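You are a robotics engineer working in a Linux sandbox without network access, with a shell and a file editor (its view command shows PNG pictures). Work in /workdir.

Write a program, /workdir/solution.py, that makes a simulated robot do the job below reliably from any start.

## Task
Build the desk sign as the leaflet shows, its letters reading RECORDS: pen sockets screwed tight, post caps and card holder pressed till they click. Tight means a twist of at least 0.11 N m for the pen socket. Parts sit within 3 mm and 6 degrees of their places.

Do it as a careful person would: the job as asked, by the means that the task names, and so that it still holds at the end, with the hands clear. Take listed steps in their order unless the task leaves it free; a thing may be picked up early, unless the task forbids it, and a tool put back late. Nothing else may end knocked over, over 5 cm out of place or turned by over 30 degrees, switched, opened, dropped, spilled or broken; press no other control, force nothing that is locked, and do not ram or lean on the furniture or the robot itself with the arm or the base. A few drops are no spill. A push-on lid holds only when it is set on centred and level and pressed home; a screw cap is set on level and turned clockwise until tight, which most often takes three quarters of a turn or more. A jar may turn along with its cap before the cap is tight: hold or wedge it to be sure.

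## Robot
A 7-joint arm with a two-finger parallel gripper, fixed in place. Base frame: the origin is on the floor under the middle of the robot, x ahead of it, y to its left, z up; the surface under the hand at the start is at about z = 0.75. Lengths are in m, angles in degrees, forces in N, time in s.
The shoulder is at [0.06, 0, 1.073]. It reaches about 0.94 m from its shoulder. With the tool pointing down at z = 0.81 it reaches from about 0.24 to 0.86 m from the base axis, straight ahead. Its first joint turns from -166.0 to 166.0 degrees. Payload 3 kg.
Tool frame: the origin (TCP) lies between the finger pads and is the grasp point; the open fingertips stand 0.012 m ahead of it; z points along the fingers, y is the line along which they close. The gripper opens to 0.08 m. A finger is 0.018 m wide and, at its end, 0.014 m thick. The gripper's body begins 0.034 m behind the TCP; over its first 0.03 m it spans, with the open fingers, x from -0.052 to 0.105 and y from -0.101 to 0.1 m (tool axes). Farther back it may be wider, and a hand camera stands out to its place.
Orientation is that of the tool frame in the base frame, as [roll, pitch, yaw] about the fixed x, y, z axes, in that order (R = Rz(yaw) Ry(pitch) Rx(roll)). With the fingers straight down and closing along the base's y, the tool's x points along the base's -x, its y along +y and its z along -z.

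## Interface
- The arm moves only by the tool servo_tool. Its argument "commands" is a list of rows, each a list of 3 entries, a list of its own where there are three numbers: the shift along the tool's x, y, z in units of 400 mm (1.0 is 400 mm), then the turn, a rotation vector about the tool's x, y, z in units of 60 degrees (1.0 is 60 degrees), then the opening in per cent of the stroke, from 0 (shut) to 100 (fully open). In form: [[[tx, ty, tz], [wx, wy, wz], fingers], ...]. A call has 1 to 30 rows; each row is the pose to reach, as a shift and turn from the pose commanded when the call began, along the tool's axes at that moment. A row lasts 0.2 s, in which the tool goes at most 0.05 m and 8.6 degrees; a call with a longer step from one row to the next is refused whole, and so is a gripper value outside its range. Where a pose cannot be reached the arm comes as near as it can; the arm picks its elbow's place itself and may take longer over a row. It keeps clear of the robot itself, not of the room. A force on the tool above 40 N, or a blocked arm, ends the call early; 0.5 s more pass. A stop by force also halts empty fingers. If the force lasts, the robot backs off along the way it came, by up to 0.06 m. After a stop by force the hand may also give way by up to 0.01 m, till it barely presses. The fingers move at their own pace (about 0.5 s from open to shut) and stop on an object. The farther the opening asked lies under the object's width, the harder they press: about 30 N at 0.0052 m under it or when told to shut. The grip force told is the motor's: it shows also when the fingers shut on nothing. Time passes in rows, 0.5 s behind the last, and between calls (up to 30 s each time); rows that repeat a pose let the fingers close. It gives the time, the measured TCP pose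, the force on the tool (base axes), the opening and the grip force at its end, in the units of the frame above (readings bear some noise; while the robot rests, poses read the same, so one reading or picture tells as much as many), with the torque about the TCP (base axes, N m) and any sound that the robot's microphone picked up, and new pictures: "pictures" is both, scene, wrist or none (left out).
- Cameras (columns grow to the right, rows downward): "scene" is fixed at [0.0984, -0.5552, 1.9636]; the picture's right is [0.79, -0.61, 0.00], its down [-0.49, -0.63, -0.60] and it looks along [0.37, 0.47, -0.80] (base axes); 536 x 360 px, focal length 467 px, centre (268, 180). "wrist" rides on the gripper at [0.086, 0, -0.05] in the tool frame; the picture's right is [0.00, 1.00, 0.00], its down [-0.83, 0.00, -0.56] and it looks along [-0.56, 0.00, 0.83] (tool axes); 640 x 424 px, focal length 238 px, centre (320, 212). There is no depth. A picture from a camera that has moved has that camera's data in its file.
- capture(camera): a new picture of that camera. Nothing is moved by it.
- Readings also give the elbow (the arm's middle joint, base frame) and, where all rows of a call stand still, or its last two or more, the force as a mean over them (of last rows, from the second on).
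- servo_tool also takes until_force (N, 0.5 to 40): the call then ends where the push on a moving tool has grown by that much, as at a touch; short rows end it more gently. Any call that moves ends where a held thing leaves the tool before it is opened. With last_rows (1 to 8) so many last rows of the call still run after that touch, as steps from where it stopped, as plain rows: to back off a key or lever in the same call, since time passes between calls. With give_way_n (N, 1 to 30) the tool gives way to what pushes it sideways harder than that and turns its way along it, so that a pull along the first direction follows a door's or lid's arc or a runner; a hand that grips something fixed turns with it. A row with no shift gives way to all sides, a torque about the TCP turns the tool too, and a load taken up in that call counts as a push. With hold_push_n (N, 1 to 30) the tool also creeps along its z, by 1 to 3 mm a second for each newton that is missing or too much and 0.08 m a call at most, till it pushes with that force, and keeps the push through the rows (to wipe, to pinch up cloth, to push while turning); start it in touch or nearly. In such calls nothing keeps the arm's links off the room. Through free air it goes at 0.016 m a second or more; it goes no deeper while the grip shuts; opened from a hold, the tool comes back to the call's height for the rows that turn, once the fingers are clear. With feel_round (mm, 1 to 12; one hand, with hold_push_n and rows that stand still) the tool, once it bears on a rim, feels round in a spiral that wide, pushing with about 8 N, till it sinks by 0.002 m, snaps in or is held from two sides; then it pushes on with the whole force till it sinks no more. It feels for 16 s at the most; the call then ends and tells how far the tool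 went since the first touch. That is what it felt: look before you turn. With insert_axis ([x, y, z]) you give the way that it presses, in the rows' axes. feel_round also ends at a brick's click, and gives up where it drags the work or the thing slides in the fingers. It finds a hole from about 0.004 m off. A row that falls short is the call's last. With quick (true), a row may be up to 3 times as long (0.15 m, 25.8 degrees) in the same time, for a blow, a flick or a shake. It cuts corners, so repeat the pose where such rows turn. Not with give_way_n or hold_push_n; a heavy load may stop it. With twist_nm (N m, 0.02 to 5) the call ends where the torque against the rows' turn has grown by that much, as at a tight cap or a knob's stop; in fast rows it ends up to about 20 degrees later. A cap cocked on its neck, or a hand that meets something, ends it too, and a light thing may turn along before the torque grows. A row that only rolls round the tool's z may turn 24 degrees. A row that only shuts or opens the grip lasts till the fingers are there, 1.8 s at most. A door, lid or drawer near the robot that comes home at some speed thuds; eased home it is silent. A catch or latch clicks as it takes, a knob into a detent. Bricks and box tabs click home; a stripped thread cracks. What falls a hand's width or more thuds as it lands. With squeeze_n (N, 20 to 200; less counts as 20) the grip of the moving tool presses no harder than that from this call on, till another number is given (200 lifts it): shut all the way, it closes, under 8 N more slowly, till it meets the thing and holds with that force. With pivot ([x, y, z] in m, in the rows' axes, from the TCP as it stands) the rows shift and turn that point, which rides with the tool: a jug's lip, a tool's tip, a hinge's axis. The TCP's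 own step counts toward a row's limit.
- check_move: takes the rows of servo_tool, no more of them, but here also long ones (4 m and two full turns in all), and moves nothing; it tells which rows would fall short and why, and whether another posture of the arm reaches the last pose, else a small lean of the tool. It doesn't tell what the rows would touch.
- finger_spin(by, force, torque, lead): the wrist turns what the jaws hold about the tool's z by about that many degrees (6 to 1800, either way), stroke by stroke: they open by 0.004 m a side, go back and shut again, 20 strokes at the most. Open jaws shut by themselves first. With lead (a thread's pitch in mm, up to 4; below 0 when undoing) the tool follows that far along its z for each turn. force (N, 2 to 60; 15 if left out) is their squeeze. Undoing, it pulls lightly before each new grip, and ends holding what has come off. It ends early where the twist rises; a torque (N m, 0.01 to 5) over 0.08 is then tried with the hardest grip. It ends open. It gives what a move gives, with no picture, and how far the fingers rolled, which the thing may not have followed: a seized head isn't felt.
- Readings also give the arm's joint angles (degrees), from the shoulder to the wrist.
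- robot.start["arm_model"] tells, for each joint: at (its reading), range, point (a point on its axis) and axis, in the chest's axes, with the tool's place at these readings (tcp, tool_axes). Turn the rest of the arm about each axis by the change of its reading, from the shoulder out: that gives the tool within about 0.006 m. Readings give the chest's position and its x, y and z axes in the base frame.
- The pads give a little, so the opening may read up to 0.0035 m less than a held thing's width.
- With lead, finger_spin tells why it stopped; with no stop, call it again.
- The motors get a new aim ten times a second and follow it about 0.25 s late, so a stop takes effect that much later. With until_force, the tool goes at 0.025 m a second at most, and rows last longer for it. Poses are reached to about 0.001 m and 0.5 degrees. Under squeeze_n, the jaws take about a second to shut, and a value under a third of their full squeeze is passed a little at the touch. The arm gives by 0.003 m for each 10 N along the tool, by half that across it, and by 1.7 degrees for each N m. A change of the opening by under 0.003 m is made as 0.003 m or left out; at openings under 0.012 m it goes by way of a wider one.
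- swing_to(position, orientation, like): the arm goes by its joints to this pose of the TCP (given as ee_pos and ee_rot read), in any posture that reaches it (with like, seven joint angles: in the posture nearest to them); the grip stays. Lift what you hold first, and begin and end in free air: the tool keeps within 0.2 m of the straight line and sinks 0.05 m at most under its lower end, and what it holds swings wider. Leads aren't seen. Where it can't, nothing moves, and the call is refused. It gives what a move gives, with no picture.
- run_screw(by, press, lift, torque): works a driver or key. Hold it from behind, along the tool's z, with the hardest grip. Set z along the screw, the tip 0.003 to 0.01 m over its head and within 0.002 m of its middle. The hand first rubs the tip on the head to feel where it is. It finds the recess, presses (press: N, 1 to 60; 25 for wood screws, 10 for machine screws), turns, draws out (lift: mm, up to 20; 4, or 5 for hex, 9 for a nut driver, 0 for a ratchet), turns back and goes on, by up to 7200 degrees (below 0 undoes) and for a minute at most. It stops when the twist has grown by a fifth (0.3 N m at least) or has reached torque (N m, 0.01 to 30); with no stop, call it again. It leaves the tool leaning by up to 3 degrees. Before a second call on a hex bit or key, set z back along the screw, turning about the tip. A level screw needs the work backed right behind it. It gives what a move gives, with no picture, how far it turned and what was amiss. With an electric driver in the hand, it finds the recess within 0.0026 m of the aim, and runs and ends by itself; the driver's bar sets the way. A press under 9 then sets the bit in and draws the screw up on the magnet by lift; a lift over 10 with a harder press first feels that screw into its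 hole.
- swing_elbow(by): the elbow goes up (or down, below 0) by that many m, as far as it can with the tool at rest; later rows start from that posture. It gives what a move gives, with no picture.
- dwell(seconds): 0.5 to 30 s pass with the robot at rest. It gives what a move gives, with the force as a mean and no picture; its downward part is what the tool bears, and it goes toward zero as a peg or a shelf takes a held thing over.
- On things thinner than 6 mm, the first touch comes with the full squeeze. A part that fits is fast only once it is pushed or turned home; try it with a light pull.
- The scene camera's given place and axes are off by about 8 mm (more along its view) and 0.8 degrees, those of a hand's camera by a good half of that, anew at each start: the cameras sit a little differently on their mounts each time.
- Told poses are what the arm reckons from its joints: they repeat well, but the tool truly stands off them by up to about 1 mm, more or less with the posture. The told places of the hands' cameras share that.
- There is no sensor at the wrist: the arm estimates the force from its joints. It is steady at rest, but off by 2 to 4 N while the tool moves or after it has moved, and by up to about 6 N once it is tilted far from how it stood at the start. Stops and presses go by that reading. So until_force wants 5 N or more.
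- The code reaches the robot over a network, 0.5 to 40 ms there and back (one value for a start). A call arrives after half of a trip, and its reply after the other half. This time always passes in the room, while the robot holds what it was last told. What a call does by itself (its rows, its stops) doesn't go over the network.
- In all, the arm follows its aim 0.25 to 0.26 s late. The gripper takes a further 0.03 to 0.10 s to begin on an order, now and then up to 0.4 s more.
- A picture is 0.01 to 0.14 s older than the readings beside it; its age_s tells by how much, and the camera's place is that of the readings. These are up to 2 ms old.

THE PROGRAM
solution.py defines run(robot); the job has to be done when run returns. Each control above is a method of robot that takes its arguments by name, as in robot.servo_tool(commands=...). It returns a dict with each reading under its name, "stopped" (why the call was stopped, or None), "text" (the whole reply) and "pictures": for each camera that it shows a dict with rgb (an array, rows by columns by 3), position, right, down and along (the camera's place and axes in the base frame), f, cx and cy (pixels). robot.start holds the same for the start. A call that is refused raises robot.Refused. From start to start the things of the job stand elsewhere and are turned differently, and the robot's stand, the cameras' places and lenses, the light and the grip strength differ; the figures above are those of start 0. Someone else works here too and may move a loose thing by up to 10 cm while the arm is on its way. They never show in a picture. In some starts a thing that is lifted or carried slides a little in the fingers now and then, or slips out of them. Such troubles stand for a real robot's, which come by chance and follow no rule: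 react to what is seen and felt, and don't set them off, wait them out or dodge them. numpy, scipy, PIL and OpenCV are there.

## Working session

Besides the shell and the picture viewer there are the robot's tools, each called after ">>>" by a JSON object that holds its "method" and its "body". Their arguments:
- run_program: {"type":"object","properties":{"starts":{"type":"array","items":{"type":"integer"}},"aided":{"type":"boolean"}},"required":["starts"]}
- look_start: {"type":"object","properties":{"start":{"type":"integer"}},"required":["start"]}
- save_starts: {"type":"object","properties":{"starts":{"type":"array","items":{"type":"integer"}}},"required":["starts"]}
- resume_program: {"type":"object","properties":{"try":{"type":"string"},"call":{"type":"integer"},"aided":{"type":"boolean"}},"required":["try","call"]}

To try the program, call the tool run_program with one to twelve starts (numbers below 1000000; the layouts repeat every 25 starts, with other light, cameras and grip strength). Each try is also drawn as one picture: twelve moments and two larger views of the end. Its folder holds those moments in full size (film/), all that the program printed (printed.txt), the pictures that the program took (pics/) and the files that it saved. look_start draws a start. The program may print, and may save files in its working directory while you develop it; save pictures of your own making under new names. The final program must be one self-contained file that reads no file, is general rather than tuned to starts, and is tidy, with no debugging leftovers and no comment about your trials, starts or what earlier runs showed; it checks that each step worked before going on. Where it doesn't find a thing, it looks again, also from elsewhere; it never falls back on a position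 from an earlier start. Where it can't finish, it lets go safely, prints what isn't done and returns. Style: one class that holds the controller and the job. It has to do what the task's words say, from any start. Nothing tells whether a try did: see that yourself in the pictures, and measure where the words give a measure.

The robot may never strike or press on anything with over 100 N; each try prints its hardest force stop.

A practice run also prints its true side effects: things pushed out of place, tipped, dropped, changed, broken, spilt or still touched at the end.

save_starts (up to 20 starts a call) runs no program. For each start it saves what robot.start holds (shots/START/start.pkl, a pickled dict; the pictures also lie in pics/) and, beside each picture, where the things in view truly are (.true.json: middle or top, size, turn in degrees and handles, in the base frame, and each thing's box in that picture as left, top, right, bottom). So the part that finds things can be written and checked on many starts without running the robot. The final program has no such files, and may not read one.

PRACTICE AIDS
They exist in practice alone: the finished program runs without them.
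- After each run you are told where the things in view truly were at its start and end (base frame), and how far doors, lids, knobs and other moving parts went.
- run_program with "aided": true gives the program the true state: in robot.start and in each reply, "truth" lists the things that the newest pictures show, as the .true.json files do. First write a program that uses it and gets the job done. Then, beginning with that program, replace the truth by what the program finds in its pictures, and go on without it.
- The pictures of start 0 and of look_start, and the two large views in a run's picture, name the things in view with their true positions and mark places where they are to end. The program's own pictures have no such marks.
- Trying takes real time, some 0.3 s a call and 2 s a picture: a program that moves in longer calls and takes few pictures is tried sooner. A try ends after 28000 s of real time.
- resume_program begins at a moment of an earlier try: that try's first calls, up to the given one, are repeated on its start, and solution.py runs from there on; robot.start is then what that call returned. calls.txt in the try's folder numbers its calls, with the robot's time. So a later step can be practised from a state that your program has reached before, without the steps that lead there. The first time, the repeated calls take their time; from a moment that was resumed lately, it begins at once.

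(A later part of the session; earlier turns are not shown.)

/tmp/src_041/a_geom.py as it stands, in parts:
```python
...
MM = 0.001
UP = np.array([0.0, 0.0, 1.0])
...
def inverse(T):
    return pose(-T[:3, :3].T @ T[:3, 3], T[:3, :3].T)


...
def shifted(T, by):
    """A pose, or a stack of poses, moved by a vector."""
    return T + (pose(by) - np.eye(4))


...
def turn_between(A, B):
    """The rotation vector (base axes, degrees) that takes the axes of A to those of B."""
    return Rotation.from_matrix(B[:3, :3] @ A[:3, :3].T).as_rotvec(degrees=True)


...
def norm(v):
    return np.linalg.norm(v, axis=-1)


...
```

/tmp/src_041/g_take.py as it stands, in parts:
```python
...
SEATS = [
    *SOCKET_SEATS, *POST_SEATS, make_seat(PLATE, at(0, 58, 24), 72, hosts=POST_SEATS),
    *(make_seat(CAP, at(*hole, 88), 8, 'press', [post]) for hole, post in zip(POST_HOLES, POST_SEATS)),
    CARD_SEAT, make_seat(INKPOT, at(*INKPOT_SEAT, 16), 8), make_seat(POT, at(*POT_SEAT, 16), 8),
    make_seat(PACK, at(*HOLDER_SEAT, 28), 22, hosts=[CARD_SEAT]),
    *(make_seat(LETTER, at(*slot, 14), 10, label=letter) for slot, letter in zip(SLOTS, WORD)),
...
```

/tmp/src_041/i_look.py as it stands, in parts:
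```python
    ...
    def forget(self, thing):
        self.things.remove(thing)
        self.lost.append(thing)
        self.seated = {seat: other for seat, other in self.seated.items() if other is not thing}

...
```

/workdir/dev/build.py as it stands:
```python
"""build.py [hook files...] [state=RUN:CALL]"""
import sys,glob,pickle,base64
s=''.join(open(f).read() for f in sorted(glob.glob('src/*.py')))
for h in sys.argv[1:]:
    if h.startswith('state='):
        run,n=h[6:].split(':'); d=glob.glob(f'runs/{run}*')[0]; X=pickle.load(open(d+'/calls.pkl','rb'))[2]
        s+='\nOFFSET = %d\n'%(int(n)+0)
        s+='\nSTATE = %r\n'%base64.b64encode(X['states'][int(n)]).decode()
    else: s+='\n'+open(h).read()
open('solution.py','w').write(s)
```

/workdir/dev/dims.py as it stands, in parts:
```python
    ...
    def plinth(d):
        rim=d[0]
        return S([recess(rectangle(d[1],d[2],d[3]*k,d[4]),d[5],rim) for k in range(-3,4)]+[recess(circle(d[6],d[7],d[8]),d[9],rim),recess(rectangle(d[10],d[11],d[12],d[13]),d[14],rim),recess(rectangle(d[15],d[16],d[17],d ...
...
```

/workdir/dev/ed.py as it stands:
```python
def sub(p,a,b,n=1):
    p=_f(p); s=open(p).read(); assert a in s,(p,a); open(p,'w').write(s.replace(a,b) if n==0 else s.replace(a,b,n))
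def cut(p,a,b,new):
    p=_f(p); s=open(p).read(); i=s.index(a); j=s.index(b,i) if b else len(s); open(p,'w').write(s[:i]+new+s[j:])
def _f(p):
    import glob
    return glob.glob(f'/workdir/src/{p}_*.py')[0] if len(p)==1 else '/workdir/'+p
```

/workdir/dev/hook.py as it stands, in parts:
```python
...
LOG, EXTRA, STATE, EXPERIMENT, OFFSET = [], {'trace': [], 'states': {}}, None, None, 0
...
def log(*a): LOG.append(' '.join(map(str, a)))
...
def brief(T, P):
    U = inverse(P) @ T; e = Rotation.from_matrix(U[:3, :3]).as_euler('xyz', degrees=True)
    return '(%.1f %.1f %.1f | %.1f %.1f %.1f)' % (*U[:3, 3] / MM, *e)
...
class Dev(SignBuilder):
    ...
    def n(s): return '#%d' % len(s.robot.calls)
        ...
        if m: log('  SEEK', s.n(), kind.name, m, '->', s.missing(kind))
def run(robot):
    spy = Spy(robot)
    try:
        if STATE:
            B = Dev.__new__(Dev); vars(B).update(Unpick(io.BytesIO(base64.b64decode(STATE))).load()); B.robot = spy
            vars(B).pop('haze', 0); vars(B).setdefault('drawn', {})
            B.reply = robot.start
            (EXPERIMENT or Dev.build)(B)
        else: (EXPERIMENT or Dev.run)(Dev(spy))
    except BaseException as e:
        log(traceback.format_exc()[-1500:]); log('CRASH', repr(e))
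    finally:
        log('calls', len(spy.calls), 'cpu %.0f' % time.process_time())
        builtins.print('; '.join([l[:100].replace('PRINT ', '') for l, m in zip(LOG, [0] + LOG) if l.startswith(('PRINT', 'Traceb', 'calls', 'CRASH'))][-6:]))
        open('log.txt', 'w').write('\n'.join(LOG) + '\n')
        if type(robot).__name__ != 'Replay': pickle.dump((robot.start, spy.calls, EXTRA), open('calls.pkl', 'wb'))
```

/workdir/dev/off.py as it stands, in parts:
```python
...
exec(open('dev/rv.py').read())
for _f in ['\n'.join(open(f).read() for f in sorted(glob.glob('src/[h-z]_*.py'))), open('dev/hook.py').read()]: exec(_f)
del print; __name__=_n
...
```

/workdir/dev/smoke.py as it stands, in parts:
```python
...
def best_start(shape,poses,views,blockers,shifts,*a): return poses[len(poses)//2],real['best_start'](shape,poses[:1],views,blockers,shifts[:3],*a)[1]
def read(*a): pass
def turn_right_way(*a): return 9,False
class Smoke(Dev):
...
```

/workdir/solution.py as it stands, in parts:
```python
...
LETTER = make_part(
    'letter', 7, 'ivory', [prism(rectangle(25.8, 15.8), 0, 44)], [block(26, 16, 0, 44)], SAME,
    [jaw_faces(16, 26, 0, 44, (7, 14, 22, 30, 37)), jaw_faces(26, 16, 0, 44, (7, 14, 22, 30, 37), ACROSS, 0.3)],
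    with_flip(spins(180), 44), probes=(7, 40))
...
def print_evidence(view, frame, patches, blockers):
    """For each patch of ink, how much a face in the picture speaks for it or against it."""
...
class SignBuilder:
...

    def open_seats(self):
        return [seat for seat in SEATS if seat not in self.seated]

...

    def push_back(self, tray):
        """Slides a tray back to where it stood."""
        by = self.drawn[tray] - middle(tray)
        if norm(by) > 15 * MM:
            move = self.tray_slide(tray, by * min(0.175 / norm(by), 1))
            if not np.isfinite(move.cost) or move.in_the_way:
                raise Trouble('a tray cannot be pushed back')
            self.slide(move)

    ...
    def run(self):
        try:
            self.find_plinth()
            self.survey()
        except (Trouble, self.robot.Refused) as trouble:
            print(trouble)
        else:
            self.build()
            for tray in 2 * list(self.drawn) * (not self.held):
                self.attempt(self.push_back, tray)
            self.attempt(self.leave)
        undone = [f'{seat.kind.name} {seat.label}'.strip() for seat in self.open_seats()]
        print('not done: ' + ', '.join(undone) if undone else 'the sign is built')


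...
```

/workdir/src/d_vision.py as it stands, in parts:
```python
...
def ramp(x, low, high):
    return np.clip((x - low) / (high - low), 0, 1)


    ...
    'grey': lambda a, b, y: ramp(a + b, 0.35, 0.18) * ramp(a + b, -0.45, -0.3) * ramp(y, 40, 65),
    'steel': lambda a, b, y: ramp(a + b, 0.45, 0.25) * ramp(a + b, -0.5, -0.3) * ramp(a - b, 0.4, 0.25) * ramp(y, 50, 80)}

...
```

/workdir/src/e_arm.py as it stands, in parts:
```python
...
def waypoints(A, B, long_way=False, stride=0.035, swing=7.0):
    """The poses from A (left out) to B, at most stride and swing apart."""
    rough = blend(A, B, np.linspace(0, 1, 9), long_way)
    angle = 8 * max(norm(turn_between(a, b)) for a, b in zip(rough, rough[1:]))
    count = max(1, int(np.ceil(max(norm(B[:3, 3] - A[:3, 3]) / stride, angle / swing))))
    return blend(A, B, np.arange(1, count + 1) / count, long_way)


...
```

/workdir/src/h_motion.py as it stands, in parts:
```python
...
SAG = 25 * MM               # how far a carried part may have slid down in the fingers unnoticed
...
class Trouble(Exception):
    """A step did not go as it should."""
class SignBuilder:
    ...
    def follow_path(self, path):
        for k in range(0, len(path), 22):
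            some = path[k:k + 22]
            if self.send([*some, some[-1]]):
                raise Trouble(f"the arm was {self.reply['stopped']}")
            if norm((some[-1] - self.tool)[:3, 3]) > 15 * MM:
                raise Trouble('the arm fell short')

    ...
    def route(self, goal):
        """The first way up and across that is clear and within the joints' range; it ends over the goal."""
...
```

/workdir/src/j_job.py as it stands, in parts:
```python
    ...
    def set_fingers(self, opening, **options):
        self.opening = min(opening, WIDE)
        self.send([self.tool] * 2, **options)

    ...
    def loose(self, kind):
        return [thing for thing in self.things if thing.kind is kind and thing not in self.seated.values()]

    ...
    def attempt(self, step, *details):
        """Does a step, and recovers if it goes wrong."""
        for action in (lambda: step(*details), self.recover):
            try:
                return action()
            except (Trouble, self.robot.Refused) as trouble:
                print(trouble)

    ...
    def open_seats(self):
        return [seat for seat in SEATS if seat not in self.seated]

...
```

```bash
cd /workdir && cat > /tmp/e5.py <<'EOF'
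exec(open('dev/ed.py').read())
sub('d',"""    'steel': lambda a, b, y: ramp(a + b, 0.45, 0.25) * ramp(a + b, -0.5, -0.3) * ramp(a - b, 0.4, 0.25) * ramp(y, 50, 80)}""",
"""    'steel': lambda a, b, y: (ramp(a + b, 0.45, 0.25) * ramp(a + b, -0.5, -0.3) * ramp(a - b, 0.4, 0.25)
                              * ramp(y, 50, 80))}""")
EOF
python /tmp/e5.py; cat > dev/x25.py <<'EOF'
LAID, RNG = set(), []
def seat_held(s, seat):
    thing = s.held
    if not RNG: RNG.append(np.random.default_rng(int(abs(s.mount[0, 3]) * 1e9)))
    rng = RNG[0]
    first = seat not in LAID; LAID.add(seat)
    if not first or rng.uniform() > {'letter': 0.2, 'name plate': 0.5}.get(thing.kind.name, 0.35): return SignBuilder.seat_held(s, seat)
    tools = s.plinth.T @ seat.T @ thing.kind.twins @ inverse(thing.in_hand)
    tool = min(tools, key=lambda T: norm(turn_between(s.tool, T)))
    path = s.route(shifted(tool, (seat.depth + 14 * MM + SAG) * UP))
    if not path: return SignBuilder.seat_held(s, seat)
    path = np.vstack([waypoints(a, b, stride=8 * MM, swing=2) for a, b in zip([s.tool, *path], path)])
    k = int(len(path) * rng.uniform(0, 0.9) ** 1.5)
    s.follow_path(list(path[:k + 1][::-3][::-1]))
    log('  LAY', s.n(), thing.kind.name, k, len(path), brief(thing.T, s.site))
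    s.held = None
    s.set_fingers(s.gap + 5 * MM)
    s.forget(thing)
    raise Trouble('DROP ' + thing.kind.name)
Dev.seat_held = seat_held
def build(s):
    tries = dict.fromkeys(SEATS, 15)
    for _ in range(2):
        for seat in SEATS:
            while seat not in s.seated and tries[seat] > 0 and all(h in s.seated for h in seat.hosts):
                s.attempt(s.work_on, seat)
                tries[seat] -= 1 if s.loose(seat.kind) else 3
            if seat not in s.seated and s.held:
                s.attempt(s.leave)
        s.attempt(s.look_over)
        if not s.open_seats(): return
Dev.build = build
EOF
awk 'length>120' src/*.py; (OMP_NUM_THREADS=1 python dev/smoke.py 9 3 12 > /tmp/s1.txt 2>&1 &) ; OMP_NUM_THREADS=1 python dev/smoke.py 13 21 24; sleep 20; cat /tmp/s1.txt
```

```text
13 36 takes 3 slides, 1032 s moving, cpu 197: the letter R does not read right; the letter E does not read right; the letter C does not read right; the letter O does not read right; the letter R does not read right; the letter D does not read right; the letter S does not read right; there is no room to take the letter; there is no room to take the letter; there is no room to take the letter; there is no room to take the letter; there is no room to take the letter; there is no room to take the letter; there is no room to take the letter; there is no room to take the letter; there is no room to take the letter; there is no room to take the letter; there is no room to take the letter; there is no room to take the letter; there is no room to take the letter; there is no room to take the letter; not done: letter D, letter S
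21 36 takes 2 slides, 1001 s moving, cpu 167: the letter R does not read right; the letter E does not read right; the letter C does not read right; the letter O does not read right; the letter R does not read right; the letter D does not read right; the letter S does not read right; there is no room to take the letter; there is no room to take the letter; there is no room to take the letter; there is no room to take the letter; there is no room to take the letter; there is no room to take the letter; there is no room to take the letter; there is no room to take the letter; there is no room to take the letter; there is no room to take the letter; there is no room to take the letter; there is no room to take the letter; there is no room to take the letter; there is no room to take the letter; not done: letter D, letter S
24 36 takes 2 slides, 1011 s moving, cpu 184: the letter R does not read right; the letter E does not read right; the letter C does not read right; the letter O does not read right; the letter R does not read right; the letter D does not read right; the letter S does not read right; there is no room to take the letter; there is no room to take the letter; there is no room to take the letter; there is no room to take the letter; there is no room to take the letter; there is no room to take the letter; there is no room to take the letter; there is no room to take the letter; there is no room to take the letter; there is no room to take the letter; there is no room to take the letter; there is no room to take the letter; there is no room to take the letter; there is no room to take the letter; not done: letter D, letter S
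9 36 takes 4 slides, 1022 s moving, cpu 212: the letter R does not read right; the letter E does not read right; the letter C does not read right; the letter O does not read right; the letter R does not read right; the letter D does not read right; the letter S does not read right; there is no room to take the letter; there is no room to take the letter; there is no room to take the letter; there is no room to take the letter; there is no room to take the letter; there is no room to take the letter; there is no room to take the letter; there is no room to take the letter; there is no room to take the letter; there is no room to take the letter; there is no room to take the letter; there is no room to take the letter; there is no room to take the letter; there is no room to take the letter; not done: letter D, letter S
3 34 takes 0 slides, 934 s moving, cpu 184: the letter R does not read right; the letter E does not read right; the letter C does not read right; the letter O does not read right; the letter R does not read right; the letter D does not read right; the letter S does not read right; there is no room to take the letter; there is no room to take the letter; there is no room to take the letter; there is no room to take the letter; there is no room to take the letter; there is no room to take the letter; there is no room to take the letter; there is no room to take the letter; there is no room to take the letter; there is no room to take the letter; there is no room to take the letter; there is no room to take the letter; there is no room to take the letter; there is no room to take the letter; not done: letter D, letter S
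12 35 takes 2 slides, 948 s moving, cpu 169: the letter R does not read right; the letter E does not read right; the letter C does not read right; the letter O does not read right; the letter R does not read right; the letter D does not read right; the letter S does not read right; there is no room to take the letter; there is no room to take the letter; there is no room to take the letter; there is no room to take the letter; there is no room to take the letter; there is no room to take the letter; there is no room to take the letter; there is no room to take the letter; there is no room to take the letter; there is no room to take the letter; there is no room to take the letter; there is no room to take the letter; there is no room to take the letter; there is no room to take the letter; not done: letter D, letter S
```

```bash
cd /workdir && cat > /tmp/e6.py <<'EOF'
exec(open('dev/ed.py').read())
cut('j','    def open_seats(self):','    def push_back(','''    def open_seats(self, seats):
        return [seat for seat in seats if seat not in self.seated]

    def build(self, seats):
        """Works through these seats till each part is seen to be home; tells False if a seat has had its tries."""
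        tries = dict.fromkeys(seats, 15)
        for _ in range(3):
            while self.open_seats(seats):
                seat = self.open_seats(seats)[0]
                if tries[seat] <= 0:
                    return False
                self.attempt(self.work_on, seat)
                tries[seat] -= 1 if self.loose(seat.kind) else 3
            self.attempt(self.look_over)
            if not self.open_seats(seats):
                break
        return True

''')
sub('j','''            self.build()
''','''            if self.build(SEATS[:-2]):      # once the pens stand, the hand no longer gets at all the letters
                self.build(SEATS)
''')
sub('j','for seat in self.open_seats()]','for seat in self.open_seats(SEATS)]')
sub('dev/smoke.py','def read(*a): pass','def read(*a): pass\ndef reads_as(*a): return True')
sub('dev/hook.py','(EXPERIMENT or Dev.build)(B)','(EXPERIMENT or (lambda B: B.build(SEATS)))(B)')
sub('dev/hook.py','def run(robot):','''_reads_as = reads_as
def reads_as(label, T, views, blockers):
    frame, patches = LETTER.prints[0]
    e = sum((print_evidence(view, T @ frame, patches, blockers) for view in views), np.zeros(len(patches))); j = LETTER.labels.index(label)
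    log('   reads', label, len(views), '%.2f %.2f' % (e[j], np.delete(e, j).max())); return _reads_as(label, T, views, blockers)
def run(robot):''')
cut('dev/x25.py','def build(s):',None,'''def build(s, seats):
    tries = dict.fromkeys(seats, 15)
    for _ in range(2):
        for seat in seats:
            while seat not in s.seated and seat not in GIVEN_UP and all(h in s.seated for h in seat.hosts):
                s.attempt(s.work_on, seat)
                tries[seat] -= 1 if s.loose(seat.kind) else 3
                if tries[seat] <= 0 and seat not in s.seated: GIVEN_UP.add(seat); s.attempt(s.leave)
        s.attempt(s.look_over)
        if not set(s.open_seats(seats)) - GIVEN_UP: break
    return True
GIVEN_UP = set()
Dev.build = build
''')
EOF
python /tmp/e6.py; awk 'length>120' src/*.py; (OMP_NUM_THREADS=1 python dev/smoke.py 9 > /tmp/s1.txt 2>&1 &) ; OMP_NUM_THREADS=1 python dev/smoke.py 24; sleep 10; cat /tmp/s1.txt; python dev/build.py dev/hook.py dev/x25.py; python -c "
import solution"
```

```text
24 28 takes 2 slides, 808 s moving, cpu 50: the sign is built
```

>>> {"method": "run_program", "body": {"starts": [153,154,155,156,157,158,159,160,161,162,163,164]}}

```text
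start 153: the program ran to its end; ended at 1717 s after 971 calls; force stops 0; side effects: none; picture: runs/043_start153/film.png
truly, at the start (base frame, m): sign plinth middle [0.585, -0.04, 0.766], turned -90.0 degrees; letter block middle [0.515, 0.315, 0.78], turned -90.0 degrees; letter block middle [0.58, 0.285, 0.78], turned -90.0 degrees; letter block middle [0.515, 0.195, 0.78], turned -90.0 degrees; letter block middle [0.515, 0.375, 0.78], turned -90.0 degrees; letter block middle [0.58, 0.225, 0.78], turned -90.0 degrees; letter block middle [0.743, 0.242, 0.772], turned 99.0 degrees; letter block middle [0.414, 0.253, 0.772], turned -158.0 degrees; grooved post middle [0.648, 0.38, 0.802], turned -90.0 degrees; grooved post middle [0.648, 0.325, 0.802], turned -90.0 degrees; name plate middle [0.7, 0.285, 0.788], turned -90.0 degrees; red desk pen middle [0.684, -0.463, 0.834], turned -90.0 degrees; blue desk pen middle [0.685, -0.403, 0.834], turned -90.0 degrees; clip pot middle [0.525, -0.46, 0.781], turned -90.0 degrees; card pack middle [0.685, -0.3, 0.794], turned -90.0 degrees; violet inkpot middle [0.499, -0.389, 0.791], turned -161.0 degrees
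truly, at the end (base frame, m): sign plinth middle [0.581, -0.042, 0.766], turned -90.0 degrees; letter block middle [0.522, -0.081, 0.786], turned -90.0 degrees; letter block middle [0.521, 0.038, 0.786], turned -89.0 degrees; letter block middle [0.521, -0.001, 0.786], turned -91.0 degrees; letter block middle [0.521, -0.041, 0.786], turned -90.0 degrees; letter block middle [0.522, 0.079, 0.786], turned -90.0 degrees; letter block middle [0.522, -0.122, 0.786], turned -90.0 degrees; letter block middle [0.521, -0.162, 0.786], turned -92.0 degrees; grooved post middle [0.639, -0.132, 0.802], turned 90.0 degrees; grooved post middle [0.64, 0.048, 0.802], turned -90.0 degrees; name plate middle [0.64, -0.042, 0.804], turned -90.0 degrees; red desk pen middle [0.576, -0.117, 0.854], turned -30.0 degrees; blue desk pen middle [0.575, -0.171, 0.854], turned -135.0 degrees; clip pot middle [0.576, 0.085, 0.783], turned 90.0 degrees; card pack middle [0.576, 0.01, 0.804], turned -90.0 degrees; violet inkpot middle [0.576, -0.062, 0.793], turned -89.0 degrees
DROP post; DROP name plate; DROP post cap; the letter slipped out; the sign is built; calls 971 cpu 110

start 154: the program ran to its end; ended at 1963 s after 1120 calls; force stops 0; side effects: none; picture: runs/043_start154/film.png
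truly, at the start (base frame, m): sign plinth middle [0.585, 0.01, 0.766], turned -90.0 degrees; letter block middle [0.733, 0.29, 0.772], turned -140.0 degrees; letter block middle [0.581, 0.339, 0.78], turned -102.0 degrees; letter block middle [0.498, 0.265, 0.78], turned -102.0 degrees; letter block middle [0.536, 0.441, 0.78], turned -102.0 degrees; letter block middle [0.568, 0.28, 0.78], turned -102.0 degrees; letter block middle [0.593, 0.398, 0.78], turned -102.0 degrees; letter block middle [0.511, 0.323, 0.78], turned -102.0 degrees; grooved post middle [0.667, 0.418, 0.802], turned -102.0 degrees; grooved post middle [0.655, 0.364, 0.802], turned -102.0 degrees; name plate middle [0.698, 0.314, 0.788], turned -102.0 degrees; red desk pen middle [0.679, -0.409, 0.834], turned -92.0 degrees; blue desk pen middle [0.682, -0.349, 0.834], turned -92.0 degrees; clip pot middle [0.587, -0.401, 0.781], turned -67.0 degrees; card pack middle [0.686, -0.247, 0.794], turned -92.0 degrees; violet inkpot middle [0.489, -0.342, 0.791], turned 118.0 degrees
truly, at the end (base frame, m): sign plinth middle [0.584, 0.009, 0.766], turned -90.0 degrees; letter block middle [0.524, -0.031, 0.786], turned -90.0 degrees; letter block middle [0.525, 0.089, 0.786], turned -90.0 degrees; letter block middle [0.524, 0.049, 0.786], turned -90.0 degrees; letter block middle [0.525, 0.008, 0.786], turned -90.0 degrees; letter block middle [0.524, 0.129, 0.786], turned -90.0 degrees; letter block middle [0.524, -0.072, 0.786], turned -90.0 degrees; letter block middle [0.404, 0.411, 0.758], turned -30.0 degrees; grooved post middle [0.642, -0.082, 0.802], turned 90.0 degrees; grooved post middle [0.643, 0.098, 0.802], turned -90.0 degrees; name plate middle [0.642, 0.007, 0.804],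 turned -90.0 degrees; red desk pen middle [0.579, -0.069, 0.854], turned -104.0 degrees; blue desk pen middle [0.576, -0.122, 0.854], turned -75.0 degrees; clip pot middle [0.579, 0.135, 0.783], turned 8.0 degrees; card pack middle [0.579, 0.06, 0.804], turned -90.0 degrees; violet inkpot middle [0.578, -0.011, 0.793], turned 90.0 degrees
the letter slipped out; the letter slipped out; DROP blue pen; the blue pen is not where it was; not done: letter S; calls 1120 cpu 185

start 155: the program ran to its end; ended at 1665 s after 932 calls; force stops 0; side effects: none; picture: runs/043_start155/film.png
truly, at the start (base frame, m): sign plinth middle [0.685, -0.04, 0.766], turned -90.0 degrees; letter block middle [0.615, 0.315, 0.78], turned -90.0 degrees; letter block middle [0.835, 0.281, 0.772], turned -91.0 degrees; letter block middle [0.615, 0.195, 0.78], turned -90.0 degrees; letter block middle [0.615, 0.375, 0.78], turned -90.0 degrees; letter block middle [0.68, 0.225, 0.78], turned -90.0 degrees; letter block middle [0.68, 0.345, 0.78], turned -90.0 degrees; letter block middle [0.508, 0.185, 0.772], turned -53.0 degrees; grooved post middle [0.748, 0.38, 0.802], turned -90.0 degrees; grooved post middle [0.748, 0.325, 0.802], turned -90.0 degrees; name plate middle [0.8, 0.285, 0.788], turned -90.0 degrees; red desk pen middle [0.784, -0.463, 0.834], turned -90.0 degrees; blue desk pen middle [0.785, -0.403, 0.834], turned -90.0 degrees; clip pot middle [0.625, -0.46, 0.781], turned -90.0 degrees; card pack middle [0.785, -0.3, 0.794], turned -90.0 degrees; violet inkpot middle [0.589, -0.411, 0.791], turned 73.0 degrees
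truly, at the end (base frame, m): sign plinth middle [0.684, -0.041, 0.766], turned -90.0 degrees; letter block middle [0.624, -0.08, 0.786], turned -90.0 degrees; letter block middle [0.624, 0.04, 0.786], turned -91.0 degrees; letter block middle [0.624, 0.0, 0.786], turned -91.0 degrees; letter block middle [0.623, -0.04, 0.786], turned -89.0 degrees; letter block middle [0.625, 0.079, 0.786], turned -90.0 degrees; letter block middle [0.623, -0.12, 0.786], turned -90.0 degrees; letter block middle [0.623, -0.16, 0.786], turned -90.0 degrees; grooved post middle [0.742, 0.049, 0.802], turned -90.0 degrees; grooved post middle [0.741, -0.131, 0.802], turned 89.0 degrees; name plate middle [0.741, -0.042, 0.804], turned -90.0 degrees; red desk pen middle [0.679, -0.119, 0.854], turned 45.0 degrees; blue desk pen middle [0.679, -0.17, 0.854], turned 89.0 degrees; clip pot middle [0.679, 0.085, 0.783], turned -121.0 degrees; card pack middle [0.678, 0.01, 0.804], turned -91.0 degrees; violet inkpot middle [0.678, -0.06, 0.793], turned 90.0 degrees
DROP clip pot; DROP letter; DROP letter; DROP blue pen; the sign is built; calls 932 cpu 85

start 156: the program ran to its end; ended at 2840 s after 1500 calls; force stops 0; side effects: none; picture: runs/043_start156/film.png
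truly, at the start (base frame, m): sign plinth middle [0.585, 0.06, 0.766], turned -90.0 degrees; letter block middle [0.515, 0.415, 0.78], turned -90.0 degrees; letter block middle [0.747, 0.391, 0.772], turned 88.0 degrees; letter block middle [0.515, 0.295, 0.78], turned -90.0 degrees; letter block middle [0.515, 0.475, 0.78], turned -90.0 degrees; letter block middle [0.749, 0.471, 0.772], turned 163.0 degrees; letter block middle [0.734, 0.324, 0.772], turned 178.0 degrees; letter block middle [0.357, 0.296, 0.772], turned 155.0 degrees; grooved post middle [0.648, 0.48, 0.802], turned -90.0 degrees; grooved post middle [0.648, 0.425, 0.802], turned -90.0 degrees; name plate middle [0.7, 0.385, 0.788], turned -90.0 degrees; red desk pen middle [0.665, -0.368, 0.834], turned -91.0 degrees; blue desk pen middle [0.667, -0.308, 0.834], turned -91.0 degrees; clip pot middle [0.576, -0.232, 0.781], turned -146.0 degrees; card pack middle [0.669, -0.205, 0.794], turned -91.0 degrees; violet inkpot middle [0.52, -0.117, 0.783], turned 65.0 degrees
truly, at the end (base frame, m): sign plinth middle [0.584, 0.058, 0.766], turned -91.0 degrees; letter block middle [0.524, 0.179, 0.786], turned -91.0 degrees; letter block middle [0.524, 0.138, 0.786], turned -91.0 degrees; letter block middle [0.524, 0.099, 0.786], turned -91.0 degrees; letter block middle [0.523, 0.059, 0.786], turned -91.0 degrees; letter block middle [0.523, 0.019, 0.786], turned -90.0 degrees; letter block middle [0.523, -0.021, 0.786], turned -90.0 degrees; letter block middle [0.522, -0.061, 0.786], turned -90.0 degrees; grooved post middle [0.642, 0.147, 0.802], turned -91.0 degrees; grooved post middle [0.64, -0.032, 0.802], turned -1.0 degrees; name plate middle [0.407, -0.325, 0.78], turned 91.0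 degrees; red desk pen middle [0.577, -0.018, 0.854], turned 74.0 degrees; blue desk pen middle [0.577, -0.072, 0.854], turned 74.0 degrees; clip pot middle [0.579, 0.184, 0.783], turned -11.0 degrees; card pack middle [0.578, 0.111, 0.804], turned 90.0 degrees; violet inkpot middle [0.578, 0.038, 0.793], turned 89.0 degrees
the letter slipped out; DROP letter; DROP letter; DROP red pen; not done: name plate; calls 1500 cpu 179

start 157: the program ran to its end; ended at 1610 s after 911 calls; force stops 0; side effects: none; picture: runs/043_start157/film.png
truly, at the start (base frame, m): sign plinth middle [0.585, 0.01, 0.766], turned -90.0 degrees; letter block middle [0.515, 0.365, 0.78], turned -90.0 degrees; letter block middle [0.58, 0.335, 0.78], turned -90.0 degrees; letter block middle [0.444, 0.287, 0.772], turned 11.0 degrees; letter block middle [0.515, 0.425, 0.78], turned -90.0 degrees; letter block middle [0.58, 0.275, 0.78], turned -90.0 degrees; letter block middle [0.58, 0.395, 0.78], turned -90.0 degrees; letter block middle [0.515, 0.305, 0.78], turned -90.0 degrees; grooved post middle [0.648, 0.43, 0.802], turned -90.0 degrees; grooved post middle [0.648, 0.375, 0.802], turned -90.0 degrees; name plate middle [0.7, 0.335, 0.788], turned -90.0 degrees; red desk pen middle [0.684, -0.413, 0.834], turned -90.0 degrees; blue desk pen middle [0.685, -0.353, 0.834], turned -90.0 degrees; clip pot middle [0.587, -0.41, 0.781], turned -51.0 degrees; card pack middle [0.685, -0.25, 0.794], turned -90.0 degrees; violet inkpot middle [0.542, -0.314, 0.791], turned 106.0 degrees
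truly, at the end (base frame, m): sign plinth middle [0.584, 0.009, 0.766], turned -90.0 degrees; letter block middle [0.525, 0.13, 0.786], turned -90.0 degrees; letter block middle [0.525, 0.089, 0.786], turned -90.0 degrees; letter block middle [0.524, 0.049, 0.786], turned -90.0 degrees; letter block middle [0.524, 0.009, 0.786], turned -90.0 degrees; letter block middle [0.524, -0.031, 0.786], turned -90.0 degrees; letter block middle [0.524, -0.07, 0.786], turned -90.0 degrees; letter block middle [0.524, -0.111, 0.786], turned -90.0 degrees; grooved post middle [0.642, -0.081, 0.802], turned 90.0 degrees; grooved post middle [0.642, 0.098, 0.802], turned -90.0 degrees; name plate middle [0.642, 0.008, 0.804], turned -90.0 degrees; red desk pen middle [0.578, -0.066, 0.854], turned 53.0 degrees; blue desk pen middle [0.578, -0.121, 0.854], turned 91.0 degrees; clip pot middle [0.579, 0.135, 0.783], turned -67.0 degrees; card pack middle [0.578, 0.059, 0.804], turned 90.0 degrees; violet inkpot middle [0.578, -0.011, 0.793], turned 89.0 degrees
DROP inkpot; DROP card pack; DROP red pen; DROP blue pen; the sign is built; calls 911 cpu 129

start 158: the program ran to its end; ended at 2127 s after 1174 calls; force stops 0; side effects: none; picture: runs/043_start158/film.png
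truly, at the start (base frame, m): sign plinth middle [0.583, -0.093, 0.766], turned -90.0 degrees; letter block middle [0.515, 0.265, 0.78], turned -90.0 degrees; letter block middle [0.744, 0.172, 0.772], turned 172.0 degrees; letter block middle [0.372, 0.136, 0.772], turned 109.0 degrees; letter block middle [0.515, 0.325, 0.78], turned -90.0 degrees; letter block middle [0.778, 0.261, 0.763], turned 18.0 degrees; letter block middle [0.58, 0.295, 0.78], turned -90.0 degrees; letter block middle [0.515, 0.205, 0.78], turned -90.0 degrees; grooved post middle [0.648, 0.33, 0.802], turned -90.0 degrees; grooved post middle [0.648, 0.275, 0.802], turned -90.0 degrees; name plate middle [0.7, 0.235, 0.788], turned -90.0 degrees; red desk pen middle [0.684, -0.513, 0.834], turned -90.0 degrees; blue desk pen middle [0.685, -0.453, 0.834], turned -90.0 degrees; clip pot middle [0.525, -0.51, 0.781], turned -90.0 degrees; card pack middle [0.685, -0.35, 0.794], turned -90.0 degrees; violet inkpot middle [0.487, -0.288, 0.791], turned 94.0 degrees
truly, at the end (base frame, m): sign plinth middle [0.581, -0.095, 0.766], turned -90.0 degrees; letter block middle [0.521, 0.025, 0.786], turned -91.0 degrees; letter block middle [0.521, -0.015, 0.786], turned -90.0 degrees; letter block middle [0.521, -0.055, 0.786], turned -90.0 degrees; letter block middle [0.521, -0.094, 0.786], turned -90.0 degrees; letter block middle [0.521, -0.134, 0.786], turned -90.0 degrees; letter block middle [0.521, -0.174, 0.786], turned -90.0 degrees; letter block middle [0.52, -0.215, 0.786], turned -90.0 degrees; grooved post middle [0.639, -0.005, 0.802], turned -90.0 degrees; grooved post middle [0.638, -0.185, 0.802], turned 90.0 degrees; name plate middle [0.638, -0.095, 0.804], turned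 -90.0 degrees; red desk pen middle [0.575, -0.17, 0.854], turned 90.0 degrees; blue desk pen middle [0.575, -0.224, 0.854], turned 105.0 degrees; clip pot middle [0.575, 0.032, 0.783], turned -30.0 degrees; card pack middle [0.575, -0.044, 0.804], turned -90.0 degrees; violet inkpot middle [0.575, -0.114, 0.793], turned 90.0 degrees
the card pack is not where it was; the card pack slipped out; DROP red pen; the red pen does not go in; the sign is built; calls 1174 cpu 156

start 159: the program ran to its end; ended at 4258 s after 2210 calls; force stops 0; side effects: none; picture: runs/043_start159/film.png
truly, at the start (base frame, m): sign plinth middle [0.585, 0.01, 0.766], turned -90.0 degrees; letter block middle [0.515, 0.365, 0.78], turned -90.0 degrees; letter block middle [0.58, 0.335, 0.78], turned -90.0 degrees; letter block middle [0.515, 0.245, 0.78], turned -90.0 degrees; letter block middle [0.515, 0.425, 0.78], turned -90.0 degrees; letter block middle [0.764, 0.253, 0.758], turned 75.0 degrees; letter block middle [0.58, 0.395, 0.78], turned -90.0 degrees; letter block middle [0.441, 0.307, 0.772], turned 62.0 degrees; grooved post middle [0.648, 0.43, 0.802], turned -90.0 degrees; grooved post middle [0.648, 0.375, 0.802], turned -90.0 degrees; name plate middle [0.7, 0.335, 0.788], turned -90.0 degrees; red desk pen middle [0.684, -0.413, 0.834], turned -90.0 degrees; blue desk pen middle [0.685, -0.353, 0.834], turned -90.0 degrees; clip pot middle [0.544, -0.385, 0.781], turned 47.0 degrees; card pack middle [0.685, -0.25, 0.794], turned -90.0 degrees; violet inkpot middle [0.595, -0.202, 0.791], turned -93.0 degrees
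truly, at the end (base frame, m): sign plinth middle [0.583, 0.009, 0.766], turned -90.0 degrees; letter block middle [0.524, 0.13, 0.786], turned -90.0 degrees; letter block middle [0.524, 0.09, 0.786], turned -91.0 degrees; letter block middle [0.523, 0.05, 0.786], turned -90.0 degrees; letter block middle [0.523, 0.01, 0.786], turned -89.0 degrees; letter block middle [0.524, -0.03, 0.786], turned -90.0 degrees; letter block middle [0.523, -0.07, 0.786], turned -91.0 degrees; letter block middle [0.523, -0.11, 0.786], turned -90.0 degrees; grooved post middle [0.642, 0.099, 0.802], turned -90.0 degrees; grooved post middle [0.641, -0.081, 0.802], turned 0.0 degrees; name plate middle [0.367, 0.427, 0.78], turned -91.0 degrees; red desk pen middle [0.576, -0.069, 0.854], turned -46.0 degrees; blue desk pen middle [0.577, -0.121, 0.854], turned -135.0 degrees; clip pot middle [0.578, 0.136, 0.783], turned 16.0 degrees; card pack middle [0.578, 0.061, 0.804], turned -90.0 degrees; violet inkpot middle [0.577, -0.01, 0.793], turned -90.0 degrees
DROP clip pot; DROP letter; no letter reads R; no letter reads R; not done: name plate; calls 2210 cpu 191

start 160: the program ran to its end; ended at 1586 s after 877 calls; force stops 0; side effects: none; picture: runs/043_start160/film.png
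truly, at the start (base frame, m): sign plinth middle [0.635, -0.14, 0.766], turned -90.0 degrees; letter block middle [0.565, 0.215, 0.78], turned -90.0 degrees; letter block middle [0.63, 0.185, 0.78], turned -90.0 degrees; letter block middle [0.516, 0.127, 0.772], turned 102.0 degrees; letter block middle [0.789, 0.277, 0.772], turned -133.0 degrees; letter block middle [0.63, 0.125, 0.78], turned -90.0 degrees; letter block middle [0.789, 0.204, 0.772], turned 30.0 degrees; letter block middle [0.368, 0.106, 0.772], turned 65.0 degrees; grooved post middle [0.698, 0.28, 0.802], turned -90.0 degrees; grooved post middle [0.698, 0.225, 0.802], turned -90.0 degrees; name plate middle [0.75, 0.185, 0.788], turned -90.0 degrees; red desk pen middle [0.734, -0.563, 0.834], turned -90.0 degrees; blue desk pen middle [0.735, -0.503, 0.834], turned -90.0 degrees; clip pot middle [0.575, -0.56, 0.781], turned -90.0 degrees; card pack middle [0.735, -0.4, 0.794], turned -90.0 degrees; violet inkpot middle [0.633, -0.551, 0.791], turned -168.0 degrees
truly, at the end (base frame, m): sign plinth middle [0.634, -0.141, 0.766], turned -90.0 degrees; letter block middle [0.574, -0.18, 0.786], turned -91.0 degrees; letter block middle [0.574, -0.061, 0.786], turned -90.0 degrees; letter block middle [0.573, -0.101, 0.786], turned -90.0 degrees; letter block middle [0.574, -0.141, 0.786], turned -90.0 degrees; letter block middle [0.575, -0.021, 0.786], turned -90.0 degrees; letter block middle [0.573, -0.221, 0.786], turned -90.0 degrees; letter block middle [0.572, -0.261, 0.786], turned -91.0 degrees; grooved post middle [0.692, -0.051, 0.802], turned -90.0 degrees; grooved post middle [0.691, -0.232, 0.802], turned 90.0 degrees; name plate middle [0.692, -0.142, 0.804], turned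 -90.0 degrees; red desk pen middle [0.627, -0.216, 0.854], turned 120.0 degrees; blue desk pen middle [0.626, -0.272, 0.854], turned 119.0 degrees; clip pot middle [0.629, -0.015, 0.783], turned 135.0 degrees; card pack middle [0.628, -0.09, 0.804], turned -90.0 degrees; violet inkpot middle [0.627, -0.161, 0.793], turned -90.0 degrees
DROP pen socket; DROP card holder; DROP inkpot; DROP red pen; the sign is built; calls 877 cpu 92

start 161: the program ran to its end; ended at 2126 s after 1233 calls; force stops 1, the hardest at 40 N; side effects: none; picture: runs/043_start161/film.png
truly, at the start (base frame, m): sign plinth middle [0.585, 0.01, 0.766], turned -90.0 degrees; letter block middle [0.515, 0.365, 0.78], turned -90.0 degrees; letter block middle [0.738, 0.272, 0.772], turned -63.0 degrees; letter block middle [0.395, 0.237, 0.772], turned 99.0 degrees; letter block middle [0.746, 0.372, 0.772], turned -2.0 degrees; letter block middle [0.58, 0.275, 0.78], turned -90.0 degrees; letter block middle [0.58, 0.395, 0.78], turned -90.0 degrees; letter block middle [0.439, 0.298, 0.772], turned -119.0 degrees; grooved post middle [0.648, 0.43, 0.802], turned -90.0 degrees; grooved post middle [0.648, 0.375, 0.802], turned -90.0 degrees; name plate middle [0.7, 0.335, 0.788], turned -90.0 degrees; red desk pen middle [0.684, -0.413, 0.834], turned -90.0 degrees; blue desk pen middle [0.685, -0.353, 0.834], turned -90.0 degrees; clip pot middle [0.484, -0.389, 0.781], turned 61.0 degrees; card pack middle [0.685, -0.25, 0.794], turned -90.0 degrees; violet inkpot middle [0.499, -0.305, 0.791], turned 136.0 degrees
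truly, at the end (base frame, m): sign plinth middle [0.576, 0.004, 0.766], turned -93.0 degrees; letter block middle [0.515, -0.033, 0.786], turned -93.0 degrees; letter block middle [0.521, 0.087, 0.786], turned -93.0 degrees; letter block middle [0.519, 0.047, 0.786], turned -94.0 degrees; letter block middle [0.517, 0.007, 0.786], turned -93.0 degrees; letter block middle [0.523, 0.127, 0.786], turned -93.0 degrees; letter block middle [0.512, -0.073, 0.786], turned -93.0 degrees; letter block middle [0.51, -0.113, 0.786], turned -93.0 degrees; grooved post middle [0.629, -0.089, 0.802], turned 87.0 degrees; grooved post middle [0.639, 0.091, 0.802], turned -93.0 degrees; name plate middle [0.634, 0.001, 0.804], turned 87.0 degrees; red desk pen middle [0.939, -0.25, 0.755], turned -6.0 degrees; blue desk pen middle [0.562, -0.125, 0.854], turned 42.0 degrees; clip pot middle [0.577, 0.129, 0.783], turned 163.0 degrees; card pack middle [0.574, 0.055, 0.804], turned -93.0 degrees; violet inkpot middle [0.569, -0.016, 0.793], turned 87.0 degrees
there is no room to take the red pen; there is no room to take the red pen; there is no room to take the red pen; DROP blue pen; not done: red pen; calls 1233 cpu 165

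start 162: the program ran to its end; ended at 2316 s after 1207 calls; force stops 0; side effects: none; picture: runs/043_start162/film.png
truly, at the start (base frame, m): sign plinth middle [0.685, -0.04, 0.766], turned -90.0 degrees; letter block middle [0.615, 0.315, 0.78], turned -90.0 degrees; letter block middle [0.68, 0.285, 0.78], turned -90.0 degrees; letter block middle [0.512, 0.195, 0.772], turned -127.0 degrees; letter block middle [0.615, 0.375, 0.78], turned -90.0 degrees; letter block middle [0.68, 0.225, 0.78], turned -90.0 degrees; letter block middle [0.68, 0.345, 0.78], turned -90.0 degrees; letter block middle [0.615, 0.255, 0.78], turned -90.0 degrees; grooved post middle [0.748, 0.38, 0.802], turned -90.0 degrees; grooved post middle [0.748, 0.325, 0.802], turned -90.0 degrees; name plate middle [0.8, 0.285, 0.788], turned -90.0 degrees; red desk pen middle [0.778, -0.455, 0.834], turned -86.0 degrees; blue desk pen middle [0.774, -0.395, 0.834], turned -86.0 degrees; clip pot middle [0.649, -0.267, 0.781], turned 25.0 degrees; card pack middle [0.767, -0.292, 0.794], turned -86.0 degrees; violet inkpot middle [0.607, -0.403, 0.791], turned -158.0 degrees
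truly, at the end (base frame, m): sign plinth middle [0.685, -0.041, 0.766], turned -90.0 degrees; letter block middle [0.625, -0.081, 0.786], turned -90.0 degrees; letter block middle [0.625, 0.039, 0.786], turned -90.0 degrees; letter block middle [0.624, -0.001, 0.786], turned -90.0 degrees; letter block middle [0.625, -0.04, 0.786], turned -90.0 degrees; letter block middle [0.625, 0.08, 0.786], turned -90.0 degrees; letter block middle [0.624, -0.12, 0.786], turned -90.0 degrees; letter block middle [0.625, -0.16, 0.786], turned -90.0 degrees; grooved post middle [0.743, 0.049, 0.802], turned -90.0 degrees; grooved post middle [0.742, -0.131, 0.802], turned 91.0 degrees; name plate middle [0.742, -0.042, 0.804], turned -90.0 degrees; red desk pen middle [0.678, -0.116, 0.854], turned -13.0 degrees; blue desk pen middle [0.678, -0.17, 0.854], turned -60.0 degrees; clip pot middle [0.679, 0.085, 0.783], turned 10.0 degrees; card pack middle [0.679, 0.011, 0.804], turned 90.0 degrees; violet inkpot middle [0.678, -0.061, 0.793], turned -91.0 degrees
the red pen does not go in; the red pen does not go in; the red pen does not go in; the red pen slipped out; the sign is built; calls 1207 cpu 282

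start 163: the program ran to its end; ended at 1744 s after 947 calls; force stops 0; side effects: none; picture: runs/043_start163/film.png
truly, at the start (base frame, m): sign plinth middle [0.635, -0.04, 0.766], turned -90.0 degrees; letter block middle [0.565, 0.315, 0.78], turned -90.0 degrees; letter block middle [0.791, 0.283, 0.772], turned 171.0 degrees; letter block middle [0.446, 0.196, 0.772], turned 68.0 degrees; letter block middle [0.565, 0.375, 0.78], turned -90.0 degrees; letter block middle [0.63, 0.225, 0.78], turned -90.0 degrees; letter block middle [0.63, 0.345, 0.78], turned -90.0 degrees; letter block middle [0.565, 0.255, 0.78], turned -90.0 degrees; grooved post middle [0.698, 0.38, 0.802], turned -90.0 degrees; grooved post middle [0.698, 0.325, 0.802], turned -90.0 degrees; name plate middle [0.75, 0.285, 0.788], turned -90.0 degrees; red desk pen middle [0.734, -0.463, 0.834], turned -90.0 degrees; blue desk pen middle [0.735, -0.403, 0.834], turned -90.0 degrees; clip pot middle [0.553, -0.353, 0.781], turned 170.0 degrees; card pack middle [0.735, -0.3, 0.794], turned -90.0 degrees; violet inkpot middle [0.499, -0.201, 0.762], turned -4.0 degrees
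truly, at the end (base frame, m): sign plinth middle [0.63, -0.041, 0.766], turned -90.0 degrees; letter block middle [0.57, -0.081, 0.786], turned -90.0 degrees; letter block middle [0.57, 0.039, 0.786], turned -90.0 degrees; letter block middle [0.569, -0.001, 0.786], turned -90.0 degrees; letter block middle [0.57, -0.04, 0.786], turned -90.0 degrees; letter block middle [0.57, 0.079, 0.786], turned -90.0 degrees; letter block middle [0.57, -0.121, 0.786], turned -90.0 degrees; letter block middle [0.57, -0.161, 0.786], turned -90.0 degrees; grooved post middle [0.687, 0.049, 0.802], turned -90.0 degrees; grooved post middle [0.688, -0.131, 0.802], turned 90.0 degrees; name plate middle [0.687, -0.042, 0.804], turned -90.0 degrees; red desk pen middle [0.626, -0.117, 0.854], turned 0.0 degrees; blue desk pen middle [0.624, -0.171, 0.854], turned 164.0 degrees; clip pot middle [0.623, 0.085, 0.783], turned 1.0 degrees; card pack middle [0.623, 0.011, 0.804], turned -90.0 degrees; violet inkpot middle [0.624, -0.061, 0.793], turned 90.0 degrees
DROP card holder; DROP inkpot; the inkpot is not where it was; DROP blue pen; the sign is built; calls 947 cpu 261

start 164: the program ran to its end; ended at 1882 s after 1107 calls; force stops 0; side effects: none; picture: runs/043_start164/film.png
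truly, at the start (base frame, m): sign plinth middle [0.635, 0.01, 0.766], turned -90.0 degrees; letter block middle [0.565, 0.365, 0.78], turned -90.0 degrees; letter block middle [0.63, 0.335, 0.78], turned -90.0 degrees; letter block middle [0.466, 0.235, 0.772], turned 102.0 degrees; letter block middle [0.565, 0.425, 0.78], turned -90.0 degrees; letter block middle [0.63, 0.275, 0.78], turned -90.0 degrees; letter block middle [0.793, 0.42, 0.772], turned -14.0 degrees; letter block middle [0.565, 0.305, 0.78], turned -90.0 degrees; grooved post middle [0.698, 0.43, 0.802], turned -90.0 degrees; grooved post middle [0.698, 0.375, 0.802], turned -90.0 degrees; name plate middle [0.75, 0.335, 0.788], turned -90.0 degrees; red desk pen middle [0.734, -0.413, 0.834], turned -90.0 degrees; blue desk pen middle [0.735, -0.353, 0.834], turned -90.0 degrees; clip pot middle [0.631, -0.275, 0.781], turned -13.0 degrees; card pack middle [0.735, -0.25, 0.794], turned -90.0 degrees; violet inkpot middle [0.567, -0.273, 0.791], turned 67.0 degrees
truly, at the end (base frame, m): sign plinth middle [0.634, 0.007, 0.766], turned -90.0 degrees; letter block middle [0.575, 0.127, 0.786], turned -90.0 degrees; letter block middle [0.574, 0.087, 0.786], turned -90.0 degrees; letter block middle [0.574, 0.047, 0.786], turned -90.0 degrees; letter block middle [0.574, 0.007, 0.786], turned -90.0 degrees; letter block middle [0.574, -0.033, 0.786], turned -90.0 degrees; letter block middle [0.574, -0.073, 0.786], turned -90.0 degrees; letter block middle [0.574, -0.113, 0.786], turned -89.0 degrees; grooved post middle [0.692, -0.083, 0.802], turned 90.0 degrees; grooved post middle [0.692, 0.097, 0.802], turned -90.0 degrees; name plate middle [0.752, 0.146, 0.761], turned -93.0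 degrees; red desk pen middle [0.627, -0.069, 0.854], turned 105.0 degrees; blue desk pen middle [0.628, -0.122, 0.854], turned -120.0 degrees; clip pot middle [0.629, 0.132, 0.783], turned 106.0 degrees; card pack middle [0.628, 0.058, 0.804], turned 90.0 degrees; violet inkpot middle [0.628, -0.013, 0.793], turned 90.0 degrees
DROP card holder; DROP letter; DROP letter; DROP letter; not done: name plate; calls 1107 cpu 166
```

```bash
cd /workdir; cat /tmp/s1.txt; for r in runs/043*; do echo "== $r: $(grep -c LAY $r/log.txt) drops"; grep "PRINT" $r/log.txt | sed 's/PRINT //' | uniq -c | awk '{$1=($1>1?$1"x":"");printf "%s;",$0} END {print ""}'; done; grep -h "reads " runs/043*/log.txt | grep -v PRINT | awk '{print $2,$3,$4,$4-$5}' | sort -k4 -n | head -8;  grep -h "reads " runs/043*/log.txt | grep -v PRINT | awk '{print $2,$3,$4,$4-$5}' | sort -k3 -n | head -8
```

```text
9 28 takes 4 slides, 835 s moving, cpu 69: the sign is built
== runs/043_start153: 3 drops
2x the pen socket slipped out; DROP post; DROP name plate; DROP post cap; the letter slipped out; the sign is built;
== runs/043_start154: 9 drops
 DROP pen socket; DROP post; DROP post cap; DROP clip pot; DROP card pack;2x DROP letter; the letter slipped out; DROP letter;2x the letter slipped out; DROP blue pen; the blue pen is not where it was; not done: letter S;
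== runs/043_start155: 5 drops
 DROP post cap; the card holder is not where it was; DROP clip pot;2x DROP letter; DROP blue pen; the sign is built;
== runs/043_start156: 6 drops
 DROP post; the name plate is not where it was; DROP name plate;6x the name plate does not go in; the name plate slipped out; DROP card holder;3x the letter slipped out;2x DROP letter; DROP red pen; not done: name plate;
== runs/043_start157: 8 drops
 DROP post; DROP name plate; DROP post cap; DROP card holder; DROP inkpot; DROP card pack; DROP red pen; DROP blue pen; the sign is built;
== runs/043_start158: 7 drops
2x DROP pen socket; DROP post; the post slipped out; DROP card holder; DROP inkpot; DROP card pack; the card pack is not where it was; the card pack slipped out; DROP red pen; the red pen does not go in; the sign is built;
== runs/043_start159: 7 drops
 DROP pen socket; DROP post; the post is not where it was; DROP post;15x the name plate does not go in; DROP post cap; DROP inkpot; DROP clip pot; DROP letter;2x no letter reads R; not done: name plate;
== runs/043_start160: 4 drops
 DROP pen socket; DROP card holder; DROP inkpot; DROP red pen; the sign is built;
== runs/043_start161: 8 drops
 the pen socket is not where it was; the pen socket does not go in;2x DROP post; DROP name plate; the post cap slipped out; DROP clip pot; DROP card pack; DROP letter;3x the letter slipped out; DROP red pen; no red pen is to be seen;3x there is no room to take the red pen; DROP blue pen; not done: red pen;
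== runs/043_start162: 7 drops
 DROP post; DROP name plate; DROP post cap; DROP card holder; DROP inkpot; DROP card pack; the letter slipped out; DROP red pen;6x the red pen does not go in; the red pen slipped out; the sign is built;
== runs/043_start163: 7 drops
2x DROP pen socket; DROP post; the post does not go in; DROP name plate; DROP card holder; DROP inkpot; the inkpot is not where it was; DROP blue pen; the sign is built;
== runs/043_start164: 6 drops
 DROP name plate; DROP post cap; DROP card holder;3x DROP letter; not done: name plate;
D 6 2.79 2.04
E 6 1.74 2.07
S 6 1.69 2.11
C 6 2.56 2.12
O 6 3.18 2.32
D 6 3.17 2.34
D 6 3.35 2.35
S 6 2.14 2.45
S 6 1.69 2.11
E 6 1.74 2.07
R 6 1.99 2.5
S 6 2.14 2.45
S 6 2.18 2.62
S 6 2.27 2.71
S 6 2.33 2.78
E 6 2.39 2.99
```

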